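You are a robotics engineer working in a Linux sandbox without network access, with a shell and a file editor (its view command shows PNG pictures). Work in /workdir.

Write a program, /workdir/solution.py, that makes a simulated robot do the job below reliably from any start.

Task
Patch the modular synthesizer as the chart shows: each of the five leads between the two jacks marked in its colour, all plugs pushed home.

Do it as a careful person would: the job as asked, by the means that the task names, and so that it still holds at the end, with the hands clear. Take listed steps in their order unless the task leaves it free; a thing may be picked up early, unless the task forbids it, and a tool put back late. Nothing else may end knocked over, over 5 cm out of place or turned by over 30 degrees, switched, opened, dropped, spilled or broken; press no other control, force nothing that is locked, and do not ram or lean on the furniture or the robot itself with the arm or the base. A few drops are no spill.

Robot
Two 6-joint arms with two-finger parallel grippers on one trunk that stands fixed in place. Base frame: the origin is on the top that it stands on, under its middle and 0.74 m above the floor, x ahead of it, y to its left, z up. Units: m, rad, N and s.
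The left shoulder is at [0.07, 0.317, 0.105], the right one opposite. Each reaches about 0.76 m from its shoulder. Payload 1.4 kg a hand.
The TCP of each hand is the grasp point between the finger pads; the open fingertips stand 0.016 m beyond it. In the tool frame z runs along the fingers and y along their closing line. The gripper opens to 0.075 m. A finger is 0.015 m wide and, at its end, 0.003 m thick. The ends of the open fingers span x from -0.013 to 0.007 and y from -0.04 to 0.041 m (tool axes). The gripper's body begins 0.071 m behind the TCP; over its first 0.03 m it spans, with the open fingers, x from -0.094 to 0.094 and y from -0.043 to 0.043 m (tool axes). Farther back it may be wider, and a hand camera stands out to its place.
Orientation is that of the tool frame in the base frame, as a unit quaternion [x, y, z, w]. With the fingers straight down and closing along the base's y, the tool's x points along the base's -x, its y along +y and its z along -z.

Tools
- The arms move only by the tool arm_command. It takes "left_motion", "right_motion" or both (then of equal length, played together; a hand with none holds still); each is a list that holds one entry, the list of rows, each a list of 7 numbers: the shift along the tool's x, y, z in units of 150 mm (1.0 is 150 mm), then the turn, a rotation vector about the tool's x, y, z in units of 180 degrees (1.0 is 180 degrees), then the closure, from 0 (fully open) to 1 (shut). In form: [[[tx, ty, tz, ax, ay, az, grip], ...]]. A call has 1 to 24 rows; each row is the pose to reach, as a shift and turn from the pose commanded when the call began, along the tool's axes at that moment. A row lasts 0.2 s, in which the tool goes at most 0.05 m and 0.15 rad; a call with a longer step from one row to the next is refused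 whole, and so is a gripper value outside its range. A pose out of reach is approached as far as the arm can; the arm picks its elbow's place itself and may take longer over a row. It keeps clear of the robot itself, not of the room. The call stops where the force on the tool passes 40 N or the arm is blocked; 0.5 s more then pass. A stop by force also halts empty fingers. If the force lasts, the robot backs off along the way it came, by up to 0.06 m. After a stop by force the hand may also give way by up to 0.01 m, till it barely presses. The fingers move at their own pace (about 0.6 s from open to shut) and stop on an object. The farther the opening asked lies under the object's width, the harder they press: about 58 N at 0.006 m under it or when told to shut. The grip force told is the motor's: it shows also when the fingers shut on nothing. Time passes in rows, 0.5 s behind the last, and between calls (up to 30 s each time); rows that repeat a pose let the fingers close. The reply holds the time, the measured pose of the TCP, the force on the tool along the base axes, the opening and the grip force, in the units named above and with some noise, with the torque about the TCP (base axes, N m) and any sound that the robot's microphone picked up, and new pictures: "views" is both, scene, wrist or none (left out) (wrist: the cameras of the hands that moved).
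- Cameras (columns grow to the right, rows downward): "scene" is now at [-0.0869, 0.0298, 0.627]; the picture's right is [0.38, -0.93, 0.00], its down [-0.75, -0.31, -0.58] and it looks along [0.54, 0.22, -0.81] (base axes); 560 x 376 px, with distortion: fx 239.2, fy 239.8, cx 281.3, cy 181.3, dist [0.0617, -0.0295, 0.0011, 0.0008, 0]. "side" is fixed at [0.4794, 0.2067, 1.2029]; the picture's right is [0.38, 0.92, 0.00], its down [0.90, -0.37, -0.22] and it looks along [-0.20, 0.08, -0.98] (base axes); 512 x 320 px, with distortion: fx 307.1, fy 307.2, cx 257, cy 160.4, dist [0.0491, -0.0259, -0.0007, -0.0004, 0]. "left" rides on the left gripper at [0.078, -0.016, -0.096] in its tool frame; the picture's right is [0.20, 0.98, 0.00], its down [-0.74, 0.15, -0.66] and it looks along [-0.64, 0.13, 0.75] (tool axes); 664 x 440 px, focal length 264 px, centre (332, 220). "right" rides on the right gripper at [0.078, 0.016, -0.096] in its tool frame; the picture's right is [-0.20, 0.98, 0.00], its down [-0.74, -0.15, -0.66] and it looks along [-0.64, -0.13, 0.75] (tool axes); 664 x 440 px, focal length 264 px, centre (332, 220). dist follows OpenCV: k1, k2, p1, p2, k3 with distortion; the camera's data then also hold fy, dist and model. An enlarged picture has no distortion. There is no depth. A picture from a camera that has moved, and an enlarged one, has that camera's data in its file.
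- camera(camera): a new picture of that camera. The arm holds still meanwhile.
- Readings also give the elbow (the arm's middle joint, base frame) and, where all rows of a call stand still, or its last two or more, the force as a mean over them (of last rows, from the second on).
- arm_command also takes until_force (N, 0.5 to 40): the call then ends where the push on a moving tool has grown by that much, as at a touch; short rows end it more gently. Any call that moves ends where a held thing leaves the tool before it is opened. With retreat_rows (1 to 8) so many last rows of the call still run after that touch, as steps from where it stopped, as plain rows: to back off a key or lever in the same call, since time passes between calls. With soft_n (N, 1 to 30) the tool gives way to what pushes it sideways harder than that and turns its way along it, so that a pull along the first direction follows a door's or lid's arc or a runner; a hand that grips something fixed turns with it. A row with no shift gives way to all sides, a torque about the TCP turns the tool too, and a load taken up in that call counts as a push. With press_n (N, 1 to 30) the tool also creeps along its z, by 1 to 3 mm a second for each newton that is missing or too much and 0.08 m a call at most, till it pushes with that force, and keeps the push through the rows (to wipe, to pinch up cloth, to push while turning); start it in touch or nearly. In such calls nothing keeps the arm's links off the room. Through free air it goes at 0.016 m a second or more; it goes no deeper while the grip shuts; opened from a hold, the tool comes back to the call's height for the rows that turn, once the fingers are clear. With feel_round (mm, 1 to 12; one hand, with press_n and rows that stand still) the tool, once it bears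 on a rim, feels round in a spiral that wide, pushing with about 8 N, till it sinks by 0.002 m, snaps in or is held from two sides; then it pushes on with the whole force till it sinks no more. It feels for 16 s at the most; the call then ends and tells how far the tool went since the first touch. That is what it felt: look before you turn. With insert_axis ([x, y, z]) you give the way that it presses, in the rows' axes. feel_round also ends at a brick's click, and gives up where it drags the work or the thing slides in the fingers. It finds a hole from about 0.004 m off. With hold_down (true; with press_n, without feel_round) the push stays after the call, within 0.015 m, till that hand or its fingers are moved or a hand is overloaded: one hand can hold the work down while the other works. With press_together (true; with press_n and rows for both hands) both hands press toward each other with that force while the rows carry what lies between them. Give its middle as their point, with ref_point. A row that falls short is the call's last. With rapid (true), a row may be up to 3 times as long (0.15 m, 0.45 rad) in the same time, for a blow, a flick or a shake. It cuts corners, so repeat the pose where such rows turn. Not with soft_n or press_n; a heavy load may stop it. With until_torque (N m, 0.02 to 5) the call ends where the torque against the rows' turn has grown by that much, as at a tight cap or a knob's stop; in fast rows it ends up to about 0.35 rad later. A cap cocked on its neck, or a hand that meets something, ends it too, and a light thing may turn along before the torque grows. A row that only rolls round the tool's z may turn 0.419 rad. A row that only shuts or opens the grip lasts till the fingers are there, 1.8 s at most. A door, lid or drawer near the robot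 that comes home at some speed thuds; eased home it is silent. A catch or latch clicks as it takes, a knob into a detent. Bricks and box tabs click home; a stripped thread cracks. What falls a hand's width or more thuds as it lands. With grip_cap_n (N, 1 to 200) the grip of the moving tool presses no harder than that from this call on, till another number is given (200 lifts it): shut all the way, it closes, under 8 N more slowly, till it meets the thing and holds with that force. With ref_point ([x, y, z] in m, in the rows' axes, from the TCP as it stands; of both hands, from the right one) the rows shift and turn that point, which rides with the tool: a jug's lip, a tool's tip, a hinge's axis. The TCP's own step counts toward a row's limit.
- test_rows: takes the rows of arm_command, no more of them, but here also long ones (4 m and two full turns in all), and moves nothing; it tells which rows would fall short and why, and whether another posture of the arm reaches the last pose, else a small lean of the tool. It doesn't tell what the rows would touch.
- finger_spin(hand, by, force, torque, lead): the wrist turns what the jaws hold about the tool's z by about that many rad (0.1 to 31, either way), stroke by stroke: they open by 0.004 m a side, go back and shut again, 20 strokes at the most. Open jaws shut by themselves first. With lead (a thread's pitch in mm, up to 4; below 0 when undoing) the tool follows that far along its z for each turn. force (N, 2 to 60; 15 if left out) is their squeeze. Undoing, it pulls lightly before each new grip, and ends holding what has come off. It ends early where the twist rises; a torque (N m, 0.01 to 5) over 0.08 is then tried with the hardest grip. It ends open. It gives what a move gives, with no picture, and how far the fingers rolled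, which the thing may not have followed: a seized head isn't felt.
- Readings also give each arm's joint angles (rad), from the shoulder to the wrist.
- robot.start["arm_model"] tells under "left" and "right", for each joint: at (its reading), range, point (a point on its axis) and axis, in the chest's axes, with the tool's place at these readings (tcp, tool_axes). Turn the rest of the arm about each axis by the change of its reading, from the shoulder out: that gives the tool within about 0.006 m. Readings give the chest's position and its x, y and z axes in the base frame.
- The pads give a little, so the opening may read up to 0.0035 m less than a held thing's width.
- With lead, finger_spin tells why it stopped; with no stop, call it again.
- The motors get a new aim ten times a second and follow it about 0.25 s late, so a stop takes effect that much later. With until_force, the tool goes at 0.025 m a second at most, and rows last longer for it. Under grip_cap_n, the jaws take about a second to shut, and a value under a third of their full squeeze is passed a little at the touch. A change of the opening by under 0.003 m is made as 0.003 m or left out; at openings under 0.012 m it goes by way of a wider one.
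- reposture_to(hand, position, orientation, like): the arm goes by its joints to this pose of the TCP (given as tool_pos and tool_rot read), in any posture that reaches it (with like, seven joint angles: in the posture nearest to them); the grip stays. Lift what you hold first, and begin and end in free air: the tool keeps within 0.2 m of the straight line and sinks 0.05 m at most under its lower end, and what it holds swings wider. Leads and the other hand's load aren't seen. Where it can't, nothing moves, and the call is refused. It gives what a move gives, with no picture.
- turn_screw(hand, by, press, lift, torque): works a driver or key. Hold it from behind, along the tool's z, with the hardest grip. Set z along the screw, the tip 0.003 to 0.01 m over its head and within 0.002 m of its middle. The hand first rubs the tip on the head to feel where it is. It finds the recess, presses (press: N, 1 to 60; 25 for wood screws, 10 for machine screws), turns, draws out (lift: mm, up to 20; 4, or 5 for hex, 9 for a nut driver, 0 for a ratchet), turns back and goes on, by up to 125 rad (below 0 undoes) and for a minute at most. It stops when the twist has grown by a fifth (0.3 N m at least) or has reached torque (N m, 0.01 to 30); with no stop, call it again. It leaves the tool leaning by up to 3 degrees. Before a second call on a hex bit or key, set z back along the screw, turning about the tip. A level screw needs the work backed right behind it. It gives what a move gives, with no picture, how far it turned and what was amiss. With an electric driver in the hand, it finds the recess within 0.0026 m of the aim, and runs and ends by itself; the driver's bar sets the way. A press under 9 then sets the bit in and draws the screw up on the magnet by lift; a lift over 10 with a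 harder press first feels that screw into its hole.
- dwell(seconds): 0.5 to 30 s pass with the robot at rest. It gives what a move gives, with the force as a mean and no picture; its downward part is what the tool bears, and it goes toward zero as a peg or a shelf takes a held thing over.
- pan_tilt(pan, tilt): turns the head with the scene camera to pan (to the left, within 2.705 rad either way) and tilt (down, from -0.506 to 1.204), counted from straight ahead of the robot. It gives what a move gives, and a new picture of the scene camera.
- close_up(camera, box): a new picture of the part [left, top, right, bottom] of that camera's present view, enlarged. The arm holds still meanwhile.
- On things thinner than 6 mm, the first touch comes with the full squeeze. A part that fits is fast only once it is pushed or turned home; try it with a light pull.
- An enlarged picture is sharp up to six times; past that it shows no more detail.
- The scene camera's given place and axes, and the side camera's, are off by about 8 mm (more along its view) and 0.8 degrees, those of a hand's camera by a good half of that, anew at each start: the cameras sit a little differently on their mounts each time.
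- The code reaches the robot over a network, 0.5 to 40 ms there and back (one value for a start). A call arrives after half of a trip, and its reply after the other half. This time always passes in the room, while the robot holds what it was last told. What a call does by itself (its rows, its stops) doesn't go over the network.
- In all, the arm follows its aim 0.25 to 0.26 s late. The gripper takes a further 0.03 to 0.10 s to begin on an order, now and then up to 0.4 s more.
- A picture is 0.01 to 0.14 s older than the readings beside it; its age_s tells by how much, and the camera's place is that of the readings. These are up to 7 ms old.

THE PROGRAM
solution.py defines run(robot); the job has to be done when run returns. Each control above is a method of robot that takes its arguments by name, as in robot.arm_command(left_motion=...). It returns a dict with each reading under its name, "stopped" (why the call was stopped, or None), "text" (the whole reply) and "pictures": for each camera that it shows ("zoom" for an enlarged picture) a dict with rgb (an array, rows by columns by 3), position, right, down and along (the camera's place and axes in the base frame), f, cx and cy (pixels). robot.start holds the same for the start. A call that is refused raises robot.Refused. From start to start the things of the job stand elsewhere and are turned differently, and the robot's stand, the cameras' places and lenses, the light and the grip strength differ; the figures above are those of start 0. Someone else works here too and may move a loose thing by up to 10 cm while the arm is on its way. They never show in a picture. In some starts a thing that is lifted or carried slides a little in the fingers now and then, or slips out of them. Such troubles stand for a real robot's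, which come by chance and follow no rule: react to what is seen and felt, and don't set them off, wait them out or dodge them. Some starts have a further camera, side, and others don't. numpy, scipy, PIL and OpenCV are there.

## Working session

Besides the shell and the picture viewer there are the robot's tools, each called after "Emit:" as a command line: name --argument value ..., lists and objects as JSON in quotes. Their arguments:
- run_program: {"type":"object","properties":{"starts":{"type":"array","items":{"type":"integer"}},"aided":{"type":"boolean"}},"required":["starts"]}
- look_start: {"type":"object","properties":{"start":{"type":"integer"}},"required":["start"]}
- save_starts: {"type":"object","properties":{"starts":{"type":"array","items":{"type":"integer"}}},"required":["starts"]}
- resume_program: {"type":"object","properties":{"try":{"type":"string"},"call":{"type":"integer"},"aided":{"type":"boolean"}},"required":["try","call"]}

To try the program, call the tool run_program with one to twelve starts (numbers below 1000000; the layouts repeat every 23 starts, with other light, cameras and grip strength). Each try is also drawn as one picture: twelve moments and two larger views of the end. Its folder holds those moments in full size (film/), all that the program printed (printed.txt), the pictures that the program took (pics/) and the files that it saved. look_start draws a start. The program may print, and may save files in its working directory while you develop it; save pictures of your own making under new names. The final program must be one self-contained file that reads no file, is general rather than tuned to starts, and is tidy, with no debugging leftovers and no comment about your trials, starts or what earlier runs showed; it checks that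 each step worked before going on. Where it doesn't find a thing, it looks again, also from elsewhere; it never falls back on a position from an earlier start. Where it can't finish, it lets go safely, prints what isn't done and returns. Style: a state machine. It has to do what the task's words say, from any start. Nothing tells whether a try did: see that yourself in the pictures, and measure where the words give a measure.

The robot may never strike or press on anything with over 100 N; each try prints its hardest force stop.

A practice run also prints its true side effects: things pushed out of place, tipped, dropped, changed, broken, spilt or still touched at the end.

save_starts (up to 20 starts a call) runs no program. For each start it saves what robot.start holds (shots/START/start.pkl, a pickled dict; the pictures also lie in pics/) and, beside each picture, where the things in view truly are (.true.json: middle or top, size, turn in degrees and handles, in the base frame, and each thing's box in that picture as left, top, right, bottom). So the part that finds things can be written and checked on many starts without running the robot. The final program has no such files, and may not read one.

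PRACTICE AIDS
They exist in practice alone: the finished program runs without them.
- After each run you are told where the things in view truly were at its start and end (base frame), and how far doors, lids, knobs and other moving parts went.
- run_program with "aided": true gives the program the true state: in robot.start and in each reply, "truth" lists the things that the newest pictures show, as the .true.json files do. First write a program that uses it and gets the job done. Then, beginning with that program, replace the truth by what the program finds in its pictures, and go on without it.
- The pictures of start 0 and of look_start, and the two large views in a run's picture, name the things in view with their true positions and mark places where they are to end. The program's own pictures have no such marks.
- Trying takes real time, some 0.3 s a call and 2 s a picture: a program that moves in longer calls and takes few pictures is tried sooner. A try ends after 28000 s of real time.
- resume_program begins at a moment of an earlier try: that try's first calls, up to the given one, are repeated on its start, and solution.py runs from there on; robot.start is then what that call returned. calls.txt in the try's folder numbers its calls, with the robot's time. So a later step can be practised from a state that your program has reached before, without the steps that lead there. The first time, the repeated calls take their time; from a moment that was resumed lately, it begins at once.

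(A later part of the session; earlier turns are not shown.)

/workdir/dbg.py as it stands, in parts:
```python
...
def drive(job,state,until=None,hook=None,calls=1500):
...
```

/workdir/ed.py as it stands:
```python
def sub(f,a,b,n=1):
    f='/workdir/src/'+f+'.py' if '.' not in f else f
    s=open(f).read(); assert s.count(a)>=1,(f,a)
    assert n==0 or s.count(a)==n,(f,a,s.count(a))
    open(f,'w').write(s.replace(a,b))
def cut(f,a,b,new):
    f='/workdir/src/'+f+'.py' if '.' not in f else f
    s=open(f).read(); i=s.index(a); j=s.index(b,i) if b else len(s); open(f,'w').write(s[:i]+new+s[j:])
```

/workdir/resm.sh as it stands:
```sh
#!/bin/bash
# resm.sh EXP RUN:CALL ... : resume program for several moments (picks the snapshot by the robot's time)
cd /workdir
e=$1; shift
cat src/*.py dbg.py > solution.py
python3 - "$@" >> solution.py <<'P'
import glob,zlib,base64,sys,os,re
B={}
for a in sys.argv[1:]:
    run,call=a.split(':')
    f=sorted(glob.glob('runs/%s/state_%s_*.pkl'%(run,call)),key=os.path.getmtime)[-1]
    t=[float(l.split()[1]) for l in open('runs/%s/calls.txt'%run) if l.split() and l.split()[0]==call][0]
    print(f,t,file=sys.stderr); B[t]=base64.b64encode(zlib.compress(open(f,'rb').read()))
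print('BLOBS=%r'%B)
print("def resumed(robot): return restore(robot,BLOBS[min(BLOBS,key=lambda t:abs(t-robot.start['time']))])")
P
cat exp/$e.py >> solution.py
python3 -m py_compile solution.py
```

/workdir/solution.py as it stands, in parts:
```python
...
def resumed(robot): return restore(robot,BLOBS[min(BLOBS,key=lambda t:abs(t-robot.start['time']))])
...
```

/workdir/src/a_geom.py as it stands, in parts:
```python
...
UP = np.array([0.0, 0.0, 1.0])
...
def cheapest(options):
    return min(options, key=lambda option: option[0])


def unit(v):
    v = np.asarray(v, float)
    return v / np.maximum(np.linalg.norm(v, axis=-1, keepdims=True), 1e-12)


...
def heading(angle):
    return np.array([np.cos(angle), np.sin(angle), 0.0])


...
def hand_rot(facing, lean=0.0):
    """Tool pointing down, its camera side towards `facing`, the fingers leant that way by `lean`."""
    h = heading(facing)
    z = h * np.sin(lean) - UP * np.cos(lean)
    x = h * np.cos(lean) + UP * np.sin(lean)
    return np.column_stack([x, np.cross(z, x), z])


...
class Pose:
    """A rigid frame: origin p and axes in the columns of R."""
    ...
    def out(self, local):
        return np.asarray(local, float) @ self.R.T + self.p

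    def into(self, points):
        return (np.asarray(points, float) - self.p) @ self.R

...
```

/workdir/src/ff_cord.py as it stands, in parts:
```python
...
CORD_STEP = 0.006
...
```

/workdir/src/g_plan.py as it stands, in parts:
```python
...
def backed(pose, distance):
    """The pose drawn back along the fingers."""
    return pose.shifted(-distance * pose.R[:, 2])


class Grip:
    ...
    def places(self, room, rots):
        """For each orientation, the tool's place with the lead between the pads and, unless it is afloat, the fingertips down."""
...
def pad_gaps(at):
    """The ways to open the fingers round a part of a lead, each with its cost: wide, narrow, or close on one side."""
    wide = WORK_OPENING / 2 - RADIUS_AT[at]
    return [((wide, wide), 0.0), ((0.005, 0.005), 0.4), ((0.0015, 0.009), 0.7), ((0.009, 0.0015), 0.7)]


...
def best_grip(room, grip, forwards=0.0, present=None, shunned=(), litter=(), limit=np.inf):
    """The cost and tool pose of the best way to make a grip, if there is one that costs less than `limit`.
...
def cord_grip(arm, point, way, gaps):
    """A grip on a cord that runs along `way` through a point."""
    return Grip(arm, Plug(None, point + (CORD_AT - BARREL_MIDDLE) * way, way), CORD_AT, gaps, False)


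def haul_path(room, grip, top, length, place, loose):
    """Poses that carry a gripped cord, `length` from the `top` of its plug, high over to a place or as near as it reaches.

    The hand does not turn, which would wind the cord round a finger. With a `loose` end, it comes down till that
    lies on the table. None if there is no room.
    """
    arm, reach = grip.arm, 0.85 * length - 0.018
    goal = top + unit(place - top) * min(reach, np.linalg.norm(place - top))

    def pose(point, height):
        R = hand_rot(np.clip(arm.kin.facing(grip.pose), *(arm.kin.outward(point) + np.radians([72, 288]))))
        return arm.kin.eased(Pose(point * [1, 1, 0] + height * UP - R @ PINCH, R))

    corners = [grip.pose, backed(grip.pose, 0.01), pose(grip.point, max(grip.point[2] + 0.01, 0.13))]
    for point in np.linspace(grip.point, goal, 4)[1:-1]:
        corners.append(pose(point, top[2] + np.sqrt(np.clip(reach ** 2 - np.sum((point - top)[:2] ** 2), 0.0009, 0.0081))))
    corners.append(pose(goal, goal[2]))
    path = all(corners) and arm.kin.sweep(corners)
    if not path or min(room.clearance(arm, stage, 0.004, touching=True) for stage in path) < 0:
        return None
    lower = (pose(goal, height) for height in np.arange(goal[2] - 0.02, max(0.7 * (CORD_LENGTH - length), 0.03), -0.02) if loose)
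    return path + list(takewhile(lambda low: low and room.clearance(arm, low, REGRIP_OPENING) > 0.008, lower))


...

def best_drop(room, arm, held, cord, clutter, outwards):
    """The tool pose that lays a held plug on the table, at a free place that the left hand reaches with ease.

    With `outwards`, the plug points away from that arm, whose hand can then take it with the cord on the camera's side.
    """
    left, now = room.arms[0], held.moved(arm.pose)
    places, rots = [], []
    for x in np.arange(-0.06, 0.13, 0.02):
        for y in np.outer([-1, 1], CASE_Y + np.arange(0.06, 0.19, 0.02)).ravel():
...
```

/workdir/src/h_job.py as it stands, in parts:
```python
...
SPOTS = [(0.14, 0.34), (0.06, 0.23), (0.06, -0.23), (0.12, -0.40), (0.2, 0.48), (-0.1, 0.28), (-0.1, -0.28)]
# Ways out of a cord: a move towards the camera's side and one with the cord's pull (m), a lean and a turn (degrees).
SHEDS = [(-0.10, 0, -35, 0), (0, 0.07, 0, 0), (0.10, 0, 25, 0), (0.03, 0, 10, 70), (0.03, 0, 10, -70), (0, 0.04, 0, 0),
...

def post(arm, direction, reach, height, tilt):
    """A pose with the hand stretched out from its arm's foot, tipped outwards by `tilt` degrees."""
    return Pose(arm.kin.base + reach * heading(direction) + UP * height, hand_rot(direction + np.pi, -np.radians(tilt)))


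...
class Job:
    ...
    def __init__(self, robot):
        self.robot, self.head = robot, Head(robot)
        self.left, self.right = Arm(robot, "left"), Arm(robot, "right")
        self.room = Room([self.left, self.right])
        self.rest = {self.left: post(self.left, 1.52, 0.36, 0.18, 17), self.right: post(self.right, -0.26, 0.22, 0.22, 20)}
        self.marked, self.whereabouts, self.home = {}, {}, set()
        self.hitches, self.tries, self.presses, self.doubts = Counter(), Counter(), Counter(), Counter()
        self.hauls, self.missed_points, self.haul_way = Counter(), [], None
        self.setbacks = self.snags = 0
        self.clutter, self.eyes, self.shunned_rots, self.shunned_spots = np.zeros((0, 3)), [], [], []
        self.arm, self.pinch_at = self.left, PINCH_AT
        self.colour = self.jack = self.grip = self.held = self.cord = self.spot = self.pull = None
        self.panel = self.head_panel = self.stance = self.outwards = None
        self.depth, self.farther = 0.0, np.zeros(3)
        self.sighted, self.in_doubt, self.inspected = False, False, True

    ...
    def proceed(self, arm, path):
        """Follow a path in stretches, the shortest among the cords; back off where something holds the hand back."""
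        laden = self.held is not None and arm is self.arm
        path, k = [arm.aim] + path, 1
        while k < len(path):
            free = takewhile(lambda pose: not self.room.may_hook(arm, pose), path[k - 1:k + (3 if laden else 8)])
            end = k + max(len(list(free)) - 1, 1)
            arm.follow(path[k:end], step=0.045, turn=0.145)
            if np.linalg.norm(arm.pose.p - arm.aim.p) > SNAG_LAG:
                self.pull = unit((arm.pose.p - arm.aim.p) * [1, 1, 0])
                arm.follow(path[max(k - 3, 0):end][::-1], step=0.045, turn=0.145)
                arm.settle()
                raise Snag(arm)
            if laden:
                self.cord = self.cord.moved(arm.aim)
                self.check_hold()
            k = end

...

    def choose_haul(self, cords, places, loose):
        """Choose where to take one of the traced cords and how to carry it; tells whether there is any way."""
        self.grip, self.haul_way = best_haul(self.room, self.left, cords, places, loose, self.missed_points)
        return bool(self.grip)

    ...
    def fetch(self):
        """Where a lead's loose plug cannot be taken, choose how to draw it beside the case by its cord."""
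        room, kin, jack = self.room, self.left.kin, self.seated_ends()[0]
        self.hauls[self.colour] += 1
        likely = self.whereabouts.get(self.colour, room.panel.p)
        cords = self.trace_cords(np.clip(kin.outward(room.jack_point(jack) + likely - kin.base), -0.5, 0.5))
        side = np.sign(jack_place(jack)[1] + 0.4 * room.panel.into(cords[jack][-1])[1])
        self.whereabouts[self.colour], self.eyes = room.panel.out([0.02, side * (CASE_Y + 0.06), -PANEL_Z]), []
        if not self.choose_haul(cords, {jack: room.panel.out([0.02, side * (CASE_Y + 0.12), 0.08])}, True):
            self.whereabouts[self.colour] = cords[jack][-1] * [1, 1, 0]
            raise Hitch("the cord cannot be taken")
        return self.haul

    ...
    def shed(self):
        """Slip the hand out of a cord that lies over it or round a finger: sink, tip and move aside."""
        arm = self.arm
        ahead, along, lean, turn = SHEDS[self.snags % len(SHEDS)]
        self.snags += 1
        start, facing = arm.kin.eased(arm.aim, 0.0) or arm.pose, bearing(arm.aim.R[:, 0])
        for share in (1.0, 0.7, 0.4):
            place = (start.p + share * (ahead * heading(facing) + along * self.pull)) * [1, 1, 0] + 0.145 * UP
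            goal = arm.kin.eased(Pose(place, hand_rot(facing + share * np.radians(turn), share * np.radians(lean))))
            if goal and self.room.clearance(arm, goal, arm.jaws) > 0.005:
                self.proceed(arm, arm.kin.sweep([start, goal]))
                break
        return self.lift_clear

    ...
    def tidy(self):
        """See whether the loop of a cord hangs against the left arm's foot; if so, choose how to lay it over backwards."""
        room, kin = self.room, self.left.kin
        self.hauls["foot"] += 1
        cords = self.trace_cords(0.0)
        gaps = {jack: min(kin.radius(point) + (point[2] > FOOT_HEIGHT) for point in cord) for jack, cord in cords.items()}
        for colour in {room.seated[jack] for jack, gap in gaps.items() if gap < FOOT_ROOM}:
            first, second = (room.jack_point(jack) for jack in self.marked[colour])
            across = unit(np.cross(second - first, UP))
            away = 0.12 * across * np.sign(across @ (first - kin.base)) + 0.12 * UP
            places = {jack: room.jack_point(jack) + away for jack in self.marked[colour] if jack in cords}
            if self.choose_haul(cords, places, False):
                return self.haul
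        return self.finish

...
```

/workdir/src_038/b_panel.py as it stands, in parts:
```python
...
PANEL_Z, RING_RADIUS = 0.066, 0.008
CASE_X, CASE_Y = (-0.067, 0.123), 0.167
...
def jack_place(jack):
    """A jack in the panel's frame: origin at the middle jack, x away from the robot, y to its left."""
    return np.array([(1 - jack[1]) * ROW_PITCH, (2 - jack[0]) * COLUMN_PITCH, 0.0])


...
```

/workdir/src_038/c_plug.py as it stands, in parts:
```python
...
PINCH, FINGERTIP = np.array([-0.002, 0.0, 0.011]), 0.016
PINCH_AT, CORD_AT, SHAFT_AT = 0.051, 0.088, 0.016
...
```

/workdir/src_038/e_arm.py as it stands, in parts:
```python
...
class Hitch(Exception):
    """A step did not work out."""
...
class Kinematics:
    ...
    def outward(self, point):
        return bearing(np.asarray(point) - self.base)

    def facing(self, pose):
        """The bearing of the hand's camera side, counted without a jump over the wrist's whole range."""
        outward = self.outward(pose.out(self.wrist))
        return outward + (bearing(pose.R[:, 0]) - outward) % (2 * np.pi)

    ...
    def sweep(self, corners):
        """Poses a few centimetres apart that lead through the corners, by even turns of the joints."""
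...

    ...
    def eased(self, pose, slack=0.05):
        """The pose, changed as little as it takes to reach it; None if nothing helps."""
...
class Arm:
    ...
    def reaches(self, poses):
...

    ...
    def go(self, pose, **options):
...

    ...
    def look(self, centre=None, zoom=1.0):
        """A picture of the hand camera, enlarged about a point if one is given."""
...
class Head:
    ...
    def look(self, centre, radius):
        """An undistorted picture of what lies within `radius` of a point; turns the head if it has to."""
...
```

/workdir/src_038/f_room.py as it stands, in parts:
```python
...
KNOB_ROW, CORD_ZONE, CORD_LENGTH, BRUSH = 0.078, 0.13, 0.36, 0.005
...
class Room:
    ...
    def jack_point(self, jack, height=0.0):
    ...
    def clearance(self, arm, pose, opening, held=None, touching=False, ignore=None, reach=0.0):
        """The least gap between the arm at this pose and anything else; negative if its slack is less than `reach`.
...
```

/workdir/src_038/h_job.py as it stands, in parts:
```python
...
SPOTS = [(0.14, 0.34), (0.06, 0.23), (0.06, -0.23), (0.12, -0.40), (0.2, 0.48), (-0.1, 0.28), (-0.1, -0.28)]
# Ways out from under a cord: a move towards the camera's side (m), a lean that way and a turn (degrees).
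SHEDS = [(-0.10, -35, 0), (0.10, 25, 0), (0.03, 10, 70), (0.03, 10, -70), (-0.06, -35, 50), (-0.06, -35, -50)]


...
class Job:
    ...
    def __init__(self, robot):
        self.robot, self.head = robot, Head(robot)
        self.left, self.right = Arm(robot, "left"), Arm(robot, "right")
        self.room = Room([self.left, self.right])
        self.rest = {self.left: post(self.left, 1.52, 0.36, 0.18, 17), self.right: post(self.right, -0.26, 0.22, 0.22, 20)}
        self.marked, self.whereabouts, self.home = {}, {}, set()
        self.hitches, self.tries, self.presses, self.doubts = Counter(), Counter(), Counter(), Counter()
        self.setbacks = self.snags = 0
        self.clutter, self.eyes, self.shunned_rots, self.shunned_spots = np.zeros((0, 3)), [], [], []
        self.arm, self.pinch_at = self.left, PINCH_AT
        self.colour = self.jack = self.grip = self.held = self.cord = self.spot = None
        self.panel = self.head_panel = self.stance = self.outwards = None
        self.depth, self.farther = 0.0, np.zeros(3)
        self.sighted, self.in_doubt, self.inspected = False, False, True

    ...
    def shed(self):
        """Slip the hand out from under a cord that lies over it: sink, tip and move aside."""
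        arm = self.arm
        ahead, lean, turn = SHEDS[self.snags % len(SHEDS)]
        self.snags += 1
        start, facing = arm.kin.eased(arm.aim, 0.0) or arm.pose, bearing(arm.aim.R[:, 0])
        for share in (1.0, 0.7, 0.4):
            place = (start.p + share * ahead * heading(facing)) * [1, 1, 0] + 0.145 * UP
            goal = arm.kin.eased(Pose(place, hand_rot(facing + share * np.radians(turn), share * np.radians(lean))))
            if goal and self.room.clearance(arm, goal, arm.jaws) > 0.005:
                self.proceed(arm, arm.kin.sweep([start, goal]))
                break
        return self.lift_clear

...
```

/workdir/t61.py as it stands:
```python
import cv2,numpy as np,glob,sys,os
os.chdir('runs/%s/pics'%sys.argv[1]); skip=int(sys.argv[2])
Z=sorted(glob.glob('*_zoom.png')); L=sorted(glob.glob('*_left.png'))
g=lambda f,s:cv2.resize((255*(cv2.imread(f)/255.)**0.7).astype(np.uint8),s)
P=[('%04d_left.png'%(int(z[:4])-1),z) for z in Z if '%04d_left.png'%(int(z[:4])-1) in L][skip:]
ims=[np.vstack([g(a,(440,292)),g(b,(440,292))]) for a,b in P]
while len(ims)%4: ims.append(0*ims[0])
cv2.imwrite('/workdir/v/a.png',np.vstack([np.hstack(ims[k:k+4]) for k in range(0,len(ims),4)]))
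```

```bash
cd /workdir; sed -n '/^== lift_clear/,$p' runs/044_start41/log.txt | grep -v "pic call" | cut -c1-120 | head -90; python3 t61.py 044_start41 0
```

```text
== lift_clear red call 1331 t1372
    l T t1372.7 p [0.232 0.373 0.159] z [ 0.02  0.01 -1.  ] f-48 err [-4.7 -3.7 -3.5] F [-0.3 -1.7 -2.2] o 0.0243 0.4
    l T t1373.5 p [0.228 0.37  0.176] z [ 0.08  0.06 -1.  ] f-48 err [-8.9 -6.2 -6.5] F [-1.2 -2.4 -1.6] o 0.0243 1.6
    l T t1374.6 p [0.235 0.377 0.146] z [ 0.  0. -1.] f-48 err [-1.7  0.1  3.7] F [0.5 0.3 2.1] o 0.024 0.0
      settle
HITCH SNAG
== shed red call 1337 t1375
    l T t1376.2 p [0.225 0.385 0.142] z [-0.05  0.06 -1.  ] f-48 err [-0.4 -2.2  0.1] F [1.2 0.5 1. ] o 0.0243 0.2
    l T t1376.9 p [0.213 0.392 0.139] z [-0.11  0.11 -0.99] f-47 err [-2.8 -6.  -0.2] F [-0.3 -0.5  0.2] o 0.0243 1.0
    l T t1377.7 p [0.2   0.396 0.137] z [-0.17  0.14 -0.97] f-48 err [ -5.3 -12.9  -0.9] F [-0.6 -3.5 -1.8] o 0.0243 1.3
    l T t1379.0 p [0.233 0.376 0.145] z [-0. -0. -1.] f-48 err [-1.6 -0.8 -0.9] F [1.2 0.  1.6] o 0.024 0.1
      settle
HITCH SNAG
== shed red call 1344 t1380
    l T t1380.6 p [0.23  0.364 0.147] z [ 0.02  0.01 -1.  ] f-48 err [0.1 0.9 0.7] F [0.4 1.3 0.9] o 0.024 0.8
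    l T t1381.3 p [0.227 0.352 0.147] z [ 0.04  0.03 -1.  ] f-48 err [ 0.4  0.6 -0.1] F [-0.5  0.   1.1] o 0.024 0.0
    l T t1382.0 p [0.223 0.341 0.149] z [ 0.07  0.03 -1.  ] f-48 err [0.7 0.9 1.3] F [-1.6  1.  -2. ] o 0.024 0.0
    l T t1382.8 p [0.219 0.331 0.15 ] z [ 0.1   0.05 -0.99] f-48 err [1.5 1.3 2.5] F [0.7 1.6 1.4] o 0.0243 0.3
    l T t1383.5 p [0.217 0.323 0.15 ] z [ 0.14  0.06 -0.99] f-48 err [4.3 3.4 3.1] F [0.3 2.5 2. ] o 0.0243 0.9
    l T t1384.3 p [0.212 0.314 0.15 ] z [ 0.17  0.07 -0.98] f-48 err [5.  2.6 4.5] F [1.1 3.5 2. ] o 0.0243 1.1
== lift_clear red call 1352 t1384
    l T t1385.3 p [0.208 0.311 0.164] z [ 0.24  0.09 -0.97] f-48 err [ 1.4  0.4 -1. ] F [-1.4  2.6 -1.9] o 0.024 0.0
    l T t1386.2 p [0.206 0.311 0.184] z [ 0.33  0.13 -0.94] f-49 err [-0.3 -0.1 -1.4] F [-1.4  1.8 -3.1] o 0.024 0.1
    l T t1387.1 p [0.204 0.312 0.2  ] z [ 0.4   0.17 -0.9 ] f-49 err [-2.6  0.9 -5.4] F [0.1 3.5 0. ] o 0.024 0.5
== choose_lead red call 1357 t1387
== inspect red call 1357 t1387
      route 1 gap 0.203 top 0.22
    r T t1388.0 p [ 0.271 -0.357  0.219] z [ 0.33 -0.09 -0.94] f165 err [-1.7 -0.5 -0.8] F [ 0.9  0.6 -0.6] o 0.075 0.0
      route 22 gap 0.094 top 0.27
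    l T t1389.2 p [0.199 0.314 0.207] z [ 0.41  0.2  -0.89] f-49 err [ -9.4   1.8 -19.4] F [-0.4  3.7 -6.7] o 0.0243 1.1
    l T t1390.1 p [0.202 0.31  0.201] z [ 0.4   0.17 -0.9 ] f-49 err [-5.2 -0.9 -3.8] F [0.  2.2 0.5] o 0.024 0.1
      settle
HITCH SNAG
== shed red call 1361 t1391
    l T t1391.6 p [0.22  0.298 0.19 ] z [ 0.42  0.08 -0.9 ] f-52 err [-0.7  1.1 -0.7] F [-0.6 -1.1 -1.1] o 0.024 0.2
    l T t1392.3 p [0.236 0.282 0.178] z [ 0.45 -0.02 -0.89] f-56 err [-0.8 -0.5 -0.8] F [0.4 2.2 2.4] o 0.024 0.1
    l T t1393.1 p [0.248 0.268 0.168] z [ 0.45 -0.1  -0.89] f-58 err [-1.5  0.8  0.7] F [-1.4  1.6  1.2] o 0.024 0.0
    l T t1393.8 p [0.258 0.252 0.157] z [ 0.46 -0.2  -0.86] f-62 err [-1.7  1.2  1. ] F [0.1 2.7 1.9] o 0.024 0.0
    l T t1394.7 p [0.265 0.236 0.148] z [ 0.46 -0.3  -0.84] f-65 err [-1.1  1.9  3.2] F [ 0.6 -0.3  2.9] o 0.024 0.1
== lift_clear red call 1368 t1395
    l T t1395.6 p [0.264 0.235 0.162] z [ 0.45 -0.3  -0.84] f-64 err [-2.   1.  -2.8] F [-2.2  1.9 -3.2] o 0.024 0.0
    l T t1396.5 p [0.26  0.238 0.174] z [ 0.42 -0.28 -0.86] f-63 err [ -5.5   4.9 -10.8] F [-2.1 -1.  -7.4] o 0.0243 0.5
    l T t1397.7 p [0.268 0.235 0.149] z [ 0.47 -0.29 -0.84] f-65 err [2.4 1.7 4. ] F [2.2 0.7 3.7] o 0.024 0.1
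      settle
HITCH SNAG
== shed red call 1374 t1398
== lift_clear red call 1376 t1398
    l T t1399.7 p [0.262 0.235 0.161] z [ 0.43 -0.29 -0.85] f-72 err [-6.  -0.4 -8. ] F [-2.3 -2.4 -5.8] o 0.0243 0.9
    l T t1400.5 p [0.256 0.235 0.171] z [ 0.39 -0.28 -0.88] f-71 err [-12.9   0.  -17.8] F [-3.4  0.6 -8.1] o 0.0243 0.9
    l T t1401.8 p [0.27  0.236 0.152] z [ 0.48 -0.28 -0.83] f-65 err [2.1 0.7 2.8] F [0.4 1.3 2.7] o 0.024 0.1
      settle
HITCH SNAG
== shed red call 1382 t1402
    l T t1403.4 p [0.27  0.232 0.151] z [ 0.43 -0.29 -0.86] f-70 err [-0.4 -0.1 -1.7] F [-2.3  1.5 -3.7] o 0.024 0.0
    l T t1404.1 p [0.265 0.229 0.147] z [ 0.36 -0.28 -0.89] f-74 err [-5.5 -0.1 -7.1] F [-1.6  2.3  0.9] o 0.0243 0.4
    l T t1404.8 p [0.258 0.227 0.142] z [ 0.28 -0.27 -0.92] f-77 err [-13.1   1.  -12.4] F [-3.3  0.   0.2] o 0.0243 0.8
    l T t1406.2 p [0.272 0.236 0.153] z [ 0.49 -0.28 -0.83] f-65 err [1.6 0.  1.5] F [0.6 0.7 2. ] o 0.024 0.0
      settle
HITCH SNAG
== shed red call 1389 t1407
    l T t1407.8 p [0.267 0.236 0.15 ] z [ 0.41 -0.25 -0.88] f-66 err [1.4 1.4 0.5] F [-2.1 -1.3 -2.8] o 0.024 0.0
    l T t1408.5 p [0.26  0.235 0.147] z [ 0.32 -0.2  -0.93] f-67 err [2.  1.2 1.2] F [2.7 2.5 1. ] o 0.024 0.1
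    l T t1409.3 p [0.251 0.236 0.144] z [ 0.23 -0.15 -0.96] f-68 err [ 2.1  1.2 -0.2] F [1.9 0.1 1.5] o 0.024 0.1
    l T t1410.0 p [0.242 0.238 0.143] z [ 0.14 -0.08 -0.99] f-71 err [ 1.5  1.6 -0.6] F [1.  1.  1.1] o 0.024 0.0
    l T t1410.7 p [0.233 0.24  0.144] z [ 0.06 -0.01 -1.  ] f-74 err [ 1.1  1.5 -1.2] F [-0.8  0.8 -2.4] o 0.024 0.0
== lift_clear red call 1396 t1411
    l T t1411.6 p [0.23  0.242 0.162] z [ 0.14 -0.01 -0.99] f-74 err [-2.7  2.9 -2.8] F [0.9 0.6 0.8] o 0.024 0.1
    l T t1412.3 p [0.225 0.245 0.176] z [ 0.17  0.   -0.99] f-74 err [-7.1  5.8 -9.2] F [-1.4  0.9 -5.9] o 0.0243 0.2
    l T t1413.5 p [0.232 0.24  0.146] z [ 0.06 -0.01 -1.  ] f-74 err [-0.   1.2  1.4] F [0.  1.2 1. ] o 0.024 0.2
      settle
HITCH SNAG
== shed red call 1402 t1414
== lift_clear red call 1404 t1414
    l T t1415.3 p [0.231 0.242 0.163] z [ 0.15 -0.01 -0.99] f-74 err [-1.1  1.5 -3.2] F [-0.4  0.7 -0.6] o 0.024 0.1
    l T t1416.0 p [0.224 0.244 0.176] z [ 0.17  0.   -0.99] f-74 err [ -7.7   4.2 -10.1] F [-0.1  1.1 -4.4] o 0.0243 0.0
    l T t1417.2 p [0.233 0.242 0.147] z [ 0.07  0.   -1.  ] f-74 err [0.6 1.5 0.2] F [-0.9  0.8 -0.7] o 0.024 0.1
      settle
HITCH SNAG
== shed red call 1410 t1418
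    l T t1419.0 p [0.229 0.247 0.145] z [ 0.1   0.08 -0.99] f-82 err [ 1.6 -2.4  2.3] F [-0.1  0.3  0.4] o 0.024 0.0
    l T t1420.0 p [0.223 0.256 0.142] z [ 0.13  0.17 -0.98] f-90 err [ 0.3 -2.3  2.1] F [ 1.  -3.3  3.3] o 0.024 0.1
    l T t1420.9 p [0.221 0.262 0.14 ] z [ 0.17  0.23 -0.96] f-98 err [ 0.9 -5.3  1. ] F [-1.2 -1.5 -0.5] o 0.024 0.1
    l T t1421.9 p [0.217 0.268 0.138] z [ 0.21  0.29 -0.93] f-106 err [ -1.1 -10.4  -1.5] F [ 1.1 -1.3 -0.1] o 0.024 0.1
    l T t1422.8 p [0.213 0.273 0.137] z [ 0.25  0.33 -0.91] f-115 err [ -4.1 -15.5  -4.6] F [-0.3 -5.8 -2.4] o 0.024 0.0
    l T t1424.7 p [0.224 0.258 0.141] z [ 0.13  0.18 -0.97] f-91 err [ 0.8 -0.2  0.9] F [0.4 0.2 0.7] o 0.024 0.0
      settle
HITCH SNAG
```

View /workdir/v/a.png

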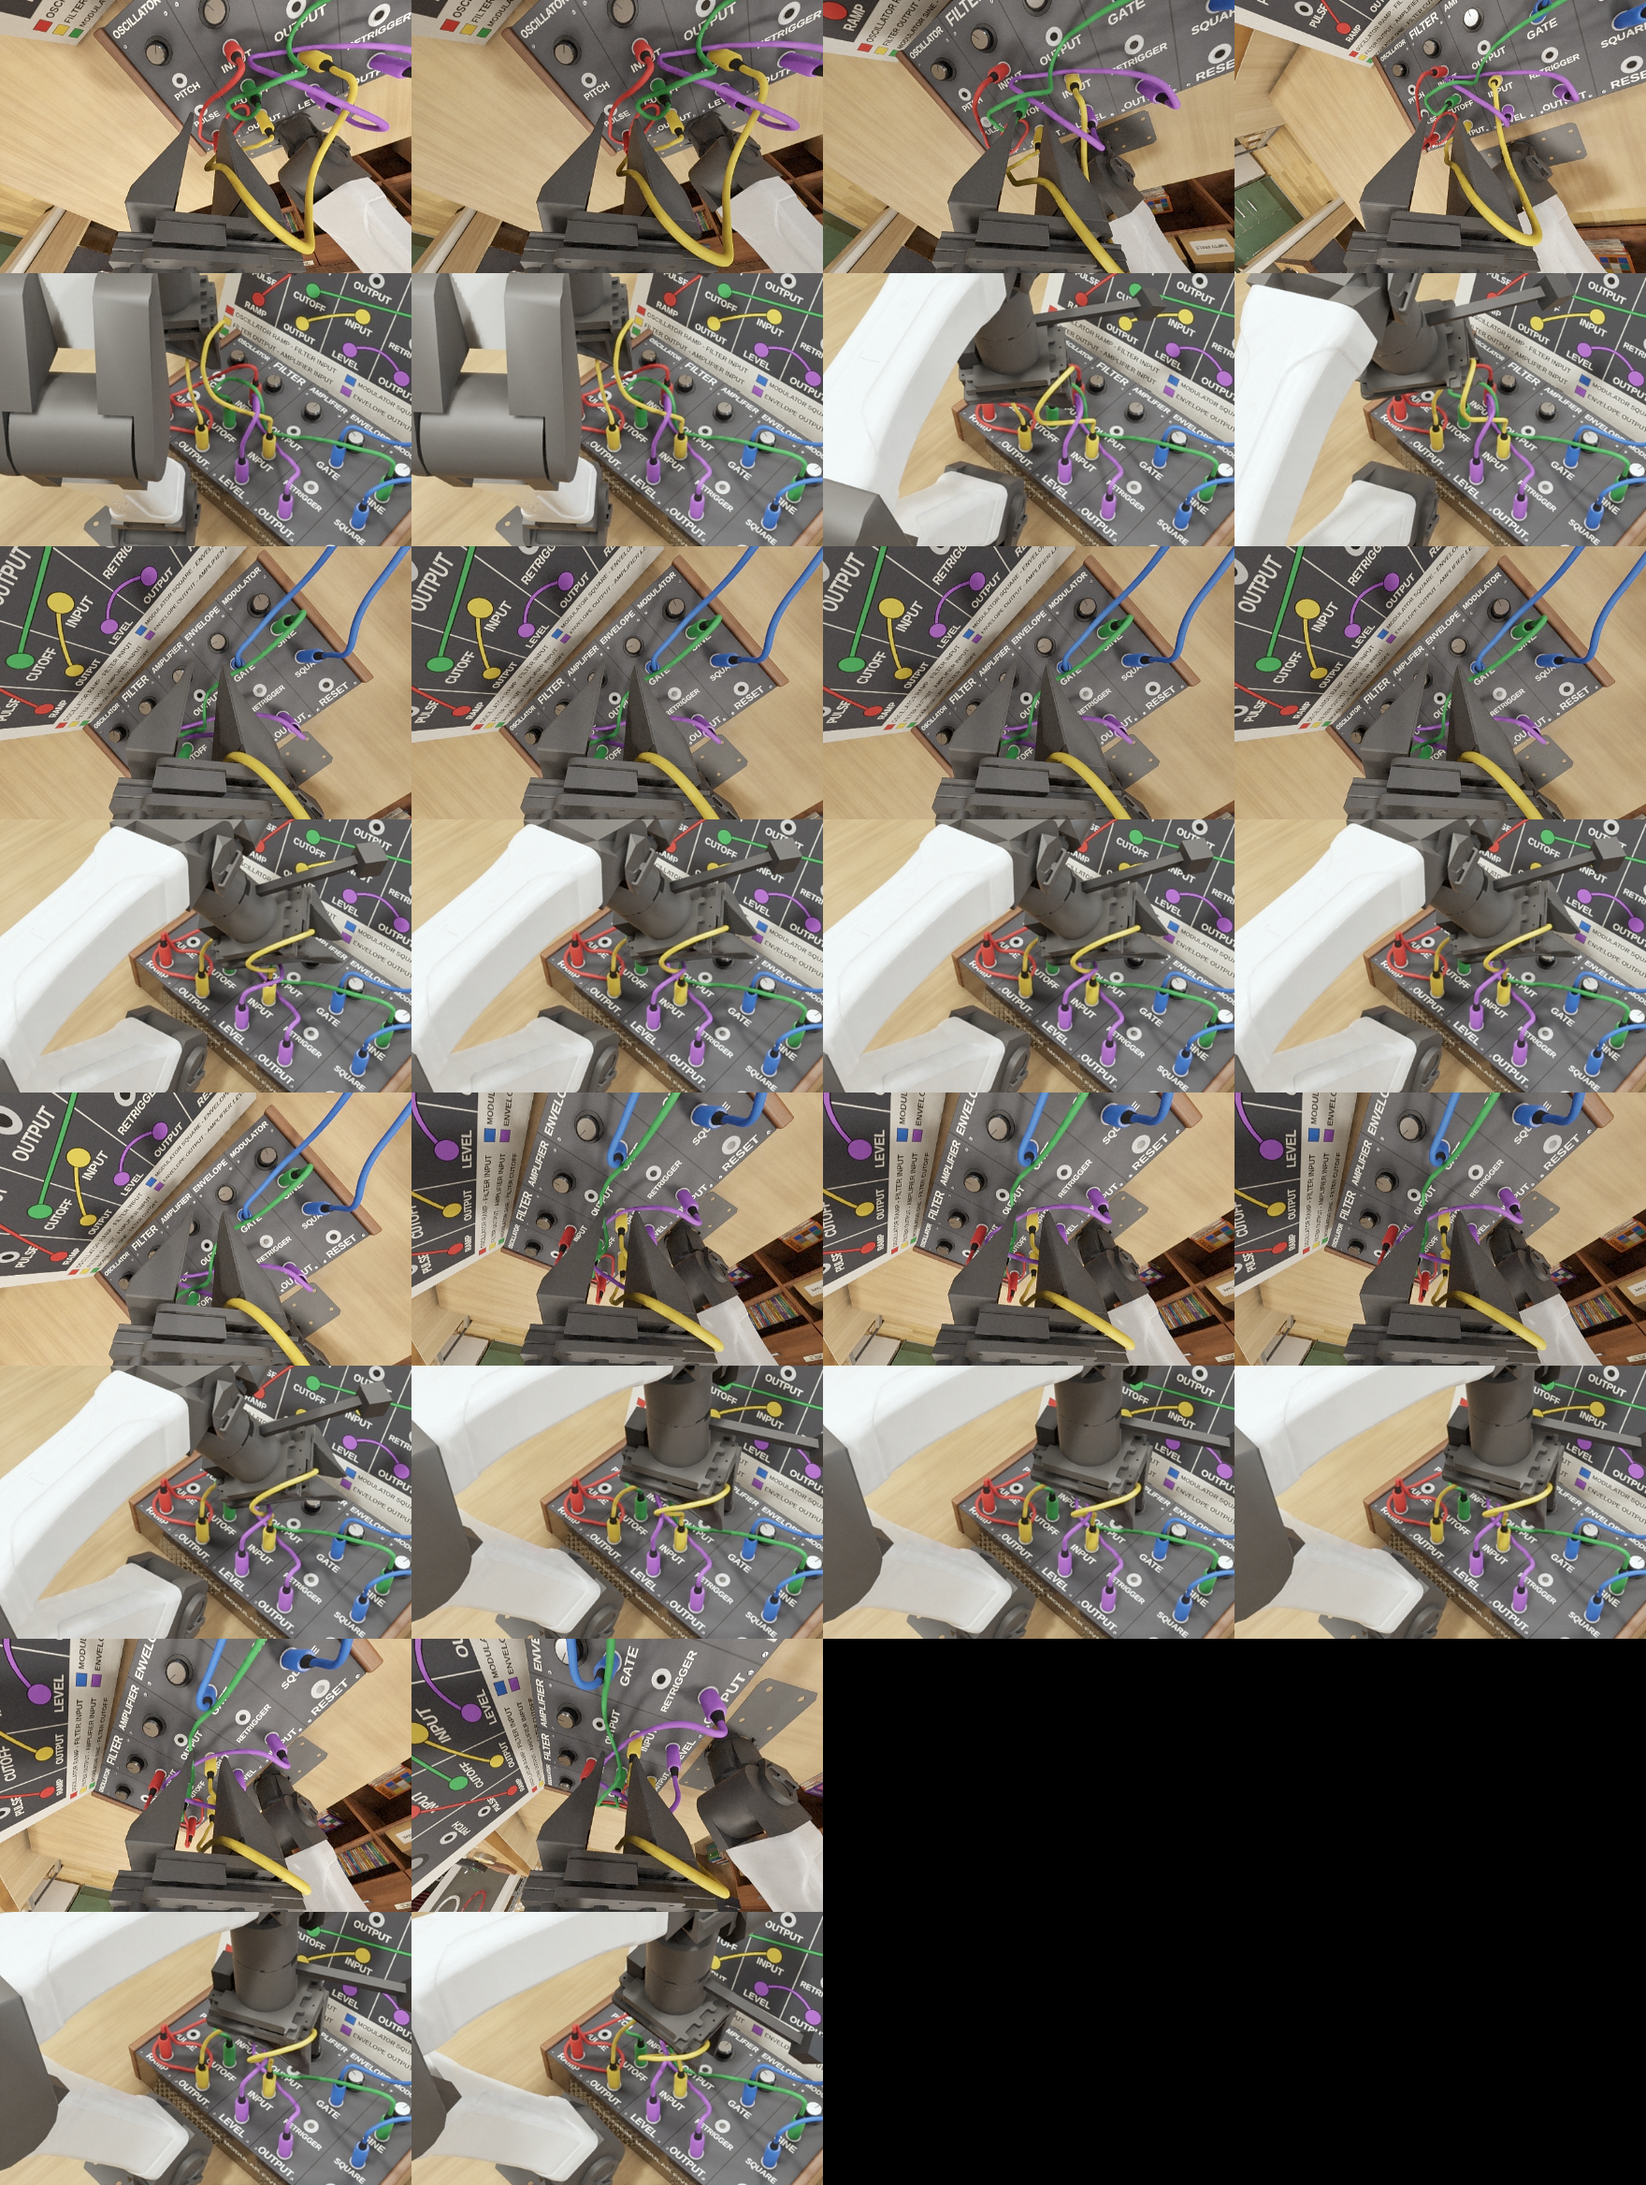

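```bash
cd /workdir && cat > e1.py <<'E'
exec(open('ed.py').read())
cut('h_job','# Ways out of a cord','''

def post(''','''# Ways out from under a cord: a move towards the camera's side (m), a lean that way and a turn (degrees).
SHEDS = [(-0.10, -35, 0), (0.10, 25, 0), (0.03, 10, 70), (0.03, 10, -70), (-0.06, -35, 50), (-0.06, -35, -50)]
''')
sub('h_job','''                self.pull = unit((arm.pose.p - arm.aim.p) * [1, 1, 0])
''','')
sub('h_job','self.spot = self.pull = None','self.spot = None')
sub('h_job','''"""Slip the hand out of a cord that lies over it or round a finger: sink, tip and move aside."""''','''"""Slip the hand out from under a cord that lies over it: sink, tip and move aside."""''')
sub('h_job','ahead, along, lean, turn = SHEDS','ahead, lean, turn = SHEDS')
sub('h_job','(start.p + share * (ahead * heading(facing) + along * self.pull))','(start.p + share * ahead * heading(facing))')
cut('g_plan','def haul_path(','def best_drop(','''def haul_path(room, grip, top, length, place):
    """Poses that carry a gripped cord, `length` from the `top` of its plug, high over to a place or as near as it reaches.

    The hand does not turn, which would wind the cord round a finger. None if there is no room.
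    """
    arm, reach = grip.arm, 0.85 * length - 0.018
    goal = top + unit(place - top) * min(reach, np.linalg.norm(place - top))

    def pose(point, height):
        R = hand_rot(np.clip(arm.kin.facing(grip.pose), *(arm.kin.outward(point) + np.radians([72, 288]))))
        return arm.kin.eased(Pose(point * [1, 1, 0] + height * UP - R @ PINCH, R))

    corners = [grip.pose, backed(grip.pose, 0.01), pose(grip.point, max(grip.point[2] + 0.01, 0.13))]
    for point in np.linspace(grip.point, goal, 4)[1:-1]:
        corners.append(pose(point, top[2] + np.clip(reach ** 2 - np.sum((point - top)[:2] ** 2), 0.03 ** 2, 0.09 ** 2) ** 0.5))
    corners.append(pose(goal, goal[2]))
    path = all(corners) and arm.kin.sweep(corners)
    return path if path and min(room.clearance(arm, stage, 0.004, touching=True) for stage in path) > 0 else None


def best_haul(room, arm, cords, places, shunned):
    """The best grip on a traced cord, far from its plug and off the `shunned` points, and the path on which to carry it.

    `places` tells for each jack whose cord may be taken where that is to go.
    """
    points, options = np.concatenate([np.linspace(cord[:-1], cord[1:], 6).reshape(-1, 3) for cord in cords.values()]), []
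    for jack, (gaps, narrow) in product(places, pad_gaps(CORD_AT)[:2]):
        for k in range(9, min(len(cords[jack]) - 2, int(0.7 * CORD_LENGTH / CORD_STEP)), 2):
            tried = sum(np.linalg.norm(cords[jack][k] - point) < 0.025 for point in shunned)
            options.append((8 * (CORD_LENGTH - k * CORD_STEP) + narrow + 0.8 * tried, jack, k, gaps))
    best = (np.inf, None, None)
    for cost, jack, k, gaps in sorted(options):
        if cost >= best[0]:
            break
        cord = cords[jack]
        grip = cord_grip(arm, cord[k], unit(cord[k + 2] - cord[k - 2]), gaps)
        own = np.linalg.norm(points[:, None] - cord[k - 5:k + 6], axis=2).min(axis=1) < 0.006
        effort, grip.pose = best_grip(room, grip, litter=points[~own & (points[:, 2] > cord[k, 2] - 0.015)], limit=best[0] - cost)
        path = grip.pose and haul_path(room, grip, cord[0], k * CORD_STEP, places[jack])
        if path:
            best = cheapest([best, (cost + effort + abs(unit(path[-1].into(cord[0]))[1]), grip, path)])
    return best[1:]


''')
sub('h_job','''    def choose_haul(self, cords, places, loose):''','''    def choose_haul(self, cords, places):''')
sub('h_job','cords, places, loose, self.missed_points)','cords, places, self.missed_points)')
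sub('h_job','cords, places, False)','cords, places)')
sub('h_job','kin.base)) + 0.12 * UP','kin.base)) + 0.15 * UP')
cut('h_job','''        side = np.sign(jack_place(jack)[1] + 0.4''','''            raise Hitch("the cord cannot''','''        x, y, _ = room.panel.into(cords[jack][-1])
        x, side = np.clip(0.05 - 0.6 * x, -0.04, 0.08), np.sign(jack_place(jack)[1] + 0.4 * y)
        self.whereabouts[self.colour], self.eyes = room.panel.out([0.02, side * (CASE_Y + 0.06), -PANEL_Z]), []
        if not self.choose_haul(cords, {jack: room.panel.out([x, side * (CASE_Y + 0.12), 0.085])}):
            self.whereabouts[self.colour] = cords[jack][-1] * [1, 1, 0]
''')
E
python3 e1.py; python3 t60.py | grep -v "^dir" | cut -c1-150 | grep -A30 "^haul" | tail -24
cat > exp/haul.py <<'E'
def run(robot):
    job,state=resumed(robot)
    def pics(j,n):
        if n in('haul','lift_clear'): j.left.look(); j.head.look(j.room.jack_point((0,1),0.0),0.22)
    if state.__name__=='finish': drive(job,job.tidy,hook=pics,calls=500,until=lambda j,n:j.snags>3)
    else: job.tries["reach the plug"]=5; drive(job,job.fetch,hook=pics,calls=500,until=lambda j,n: n=='take' and j.held is not None or j.snags>3)
E
./resm.sh haul 038_start41:1315 038_start43:725
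```

```text
    [0.192 0.368 0.17 ] [ 0.19  0.09 -0.98] 195
    [0.198 0.367 0.167] [ 0.15  0.07 -0.99] 195
    [0.204 0.367 0.164] [ 0.12  0.05 -0.99] 196
    [0.209 0.366 0.16 ] [ 0.08  0.03 -1.  ] 196
    [0.215 0.364 0.156] [ 0.05  0.02 -1.  ] 196
haul 5.0s [0.1576 0.2977 0.105 ] [-0.6512  0.1653 -0.7407] (0.0143, 0.0143) [-0.0527 -0.1288 -0.9903] 157.75489978949201 True
haul 5.3s [0.1824 0.2888 0.1287] [-0.7553  0.4359 -0.4894] (0.005, 0.005) [ 0.2387 -0.1378 -0.9613] 150.01218385614706 True
haul 0.5s [0.1374 0.3912 0.0856] [-0.0856  0.2629 -0.961 ] (0.0143, 0.0143) [-0.1034  0.2555 -0.9613] -67.96016902712782 True
    [0.138 0.39  0.091] [-0.1   0.26 -0.96] 292
    [0.137 0.389 0.097] [-0.09  0.22 -0.97] 291
    [0.137 0.389 0.103] [-0.08  0.18 -0.98] 291
    [0.137 0.389 0.11 ] [-0.06  0.14 -0.99] 291
    [0.137 0.389 0.116] [-0.03  0.11 -0.99] 291
    [0.137 0.39  0.123] [-0.01  0.08 -1.  ] 292
    [0.138 0.392 0.13 ] [ 0.02  0.05 -1.  ] 292
    [0.147 0.396 0.141] [ 0.05  0.09 -0.99] 292
    [0.157 0.399 0.152] [ 0.08  0.13 -0.99] 292
    [0.166 0.402 0.151] [ 0.07  0.11 -0.99] 292
    [0.176 0.405 0.15 ] [ 0.06  0.09 -0.99] 292
    [0.182 0.407 0.145] [ 0.04  0.06 -1.  ] 292
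    [0.188 0.409 0.14 ] [ 0.02  0.03 -1.  ] 292
    [0.194 0.411 0.134] [ 0.  0. -1.] 292
haul 1.0s [0.1585 0.3746 0.1068] [-0.8131  0.483  -0.3249] (0.0143, 0.0143) [ 0.  0. -1.] 149.28872476613967 True
haul 0.8s [0.1374 0.3912 0.0856] [-0.0856  0.2629 -0.961 ] (0.0143, 0.0143) [-0.1034  0.2555 -0.9613] -67.96016902712782 True
runs/038_start41/state_1315_finish.pkl 1340.4
runs/038_start43/state_725_search.pkl 737.4
```

Emit:
resume_program --try "038_start43" --call 725 --aided true

```text
start 43: the program ran to its end; ended at 1014 s after 299 calls; force stops 0; side effects: ms green lead b is still touched; picture: runs/045_start43/film.png
truly, at the start (base frame, m): red patch lead middle [0.27, 0.766, 0.003]; red patch plug middle [0.282, 0.641, 0.007], turned 178.0 degrees; red patch plug middle [0.242, 0.643, 0.007], turned 179.0 degrees; yellow patch lead middle [0.309, -0.251, 0.004]; yellow patch plug middle [0.25, -0.14, 0.007], turned 22.0 degrees; yellow patch plug middle [0.279, -0.131, 0.007], turned 15.0 degrees; green patch lead middle [0.457, 0.687, 0.003]; green patch plug middle [0.453, 0.562, 0.007], turned 171.0 degrees; green patch plug middle [0.414, 0.569, 0.007], turned 171.0 degrees; blue patch lead middle [0.35, -0.258, 0.004]; blue patch plug middle [0.347, -0.137, 0.007], turned 1.0 degrees; blue patch plug middle [0.386, -0.136, 0.007], turned 162.0 degrees; purple patch lead middle [0.486, -0.146, 0.003]; purple patch plug middle [0.432, -0.033, 0.007], turned 18.0 degrees; purple patch plug middle [0.471, -0.022, 0.007], turned 18.0 degrees; modular synthesizer middle [0.229, 0.221, 0.04], turned -86.0 degrees
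truly, at the end (base frame, m): red patch lead middle [0.27, 0.766, 0.003]; red patch plug middle [0.282, 0.641, 0.007], turned 178.0 degrees; red patch plug middle [0.242, 0.643, 0.007], turned 179.0 degrees; yellow patch lead middle [0.197, 0.29, 0.101]; yellow patch plug middle [0.155, 0.278, 0.074], turned -174.0 degrees; yellow patch plug middle [0.203, 0.219, 0.074], turned -46.0 degrees; green patch lead middle [0.178, 0.384, 0.098]; green patch plug middle [0.199, 0.281, 0.074], turned -95.0 degrees; green patch plug middle [0.297, 0.434, 0.048], turned 79.0 degrees; blue patch lead middle [0.202, -0.06, 0.003]; blue patch plug middle [0.301, 0.034, 0.007], turned -52.0 degrees; blue patch plug middle [0.328, -0.062, 0.007], turned -74.0 degrees; purple patch lead middle [0.217, 0.21, 0.106]; purple patch plug middle [0.159, 0.216, 0.074], turned -11.0 degrees; purple patch plug middle [0.163, 0.154, 0.074], turned -62.0 degrees; modular synthesizer middle [0.229, 0.221, 0.04], turned -86.0 degrees
seated 5 home 5 hitches 2
```

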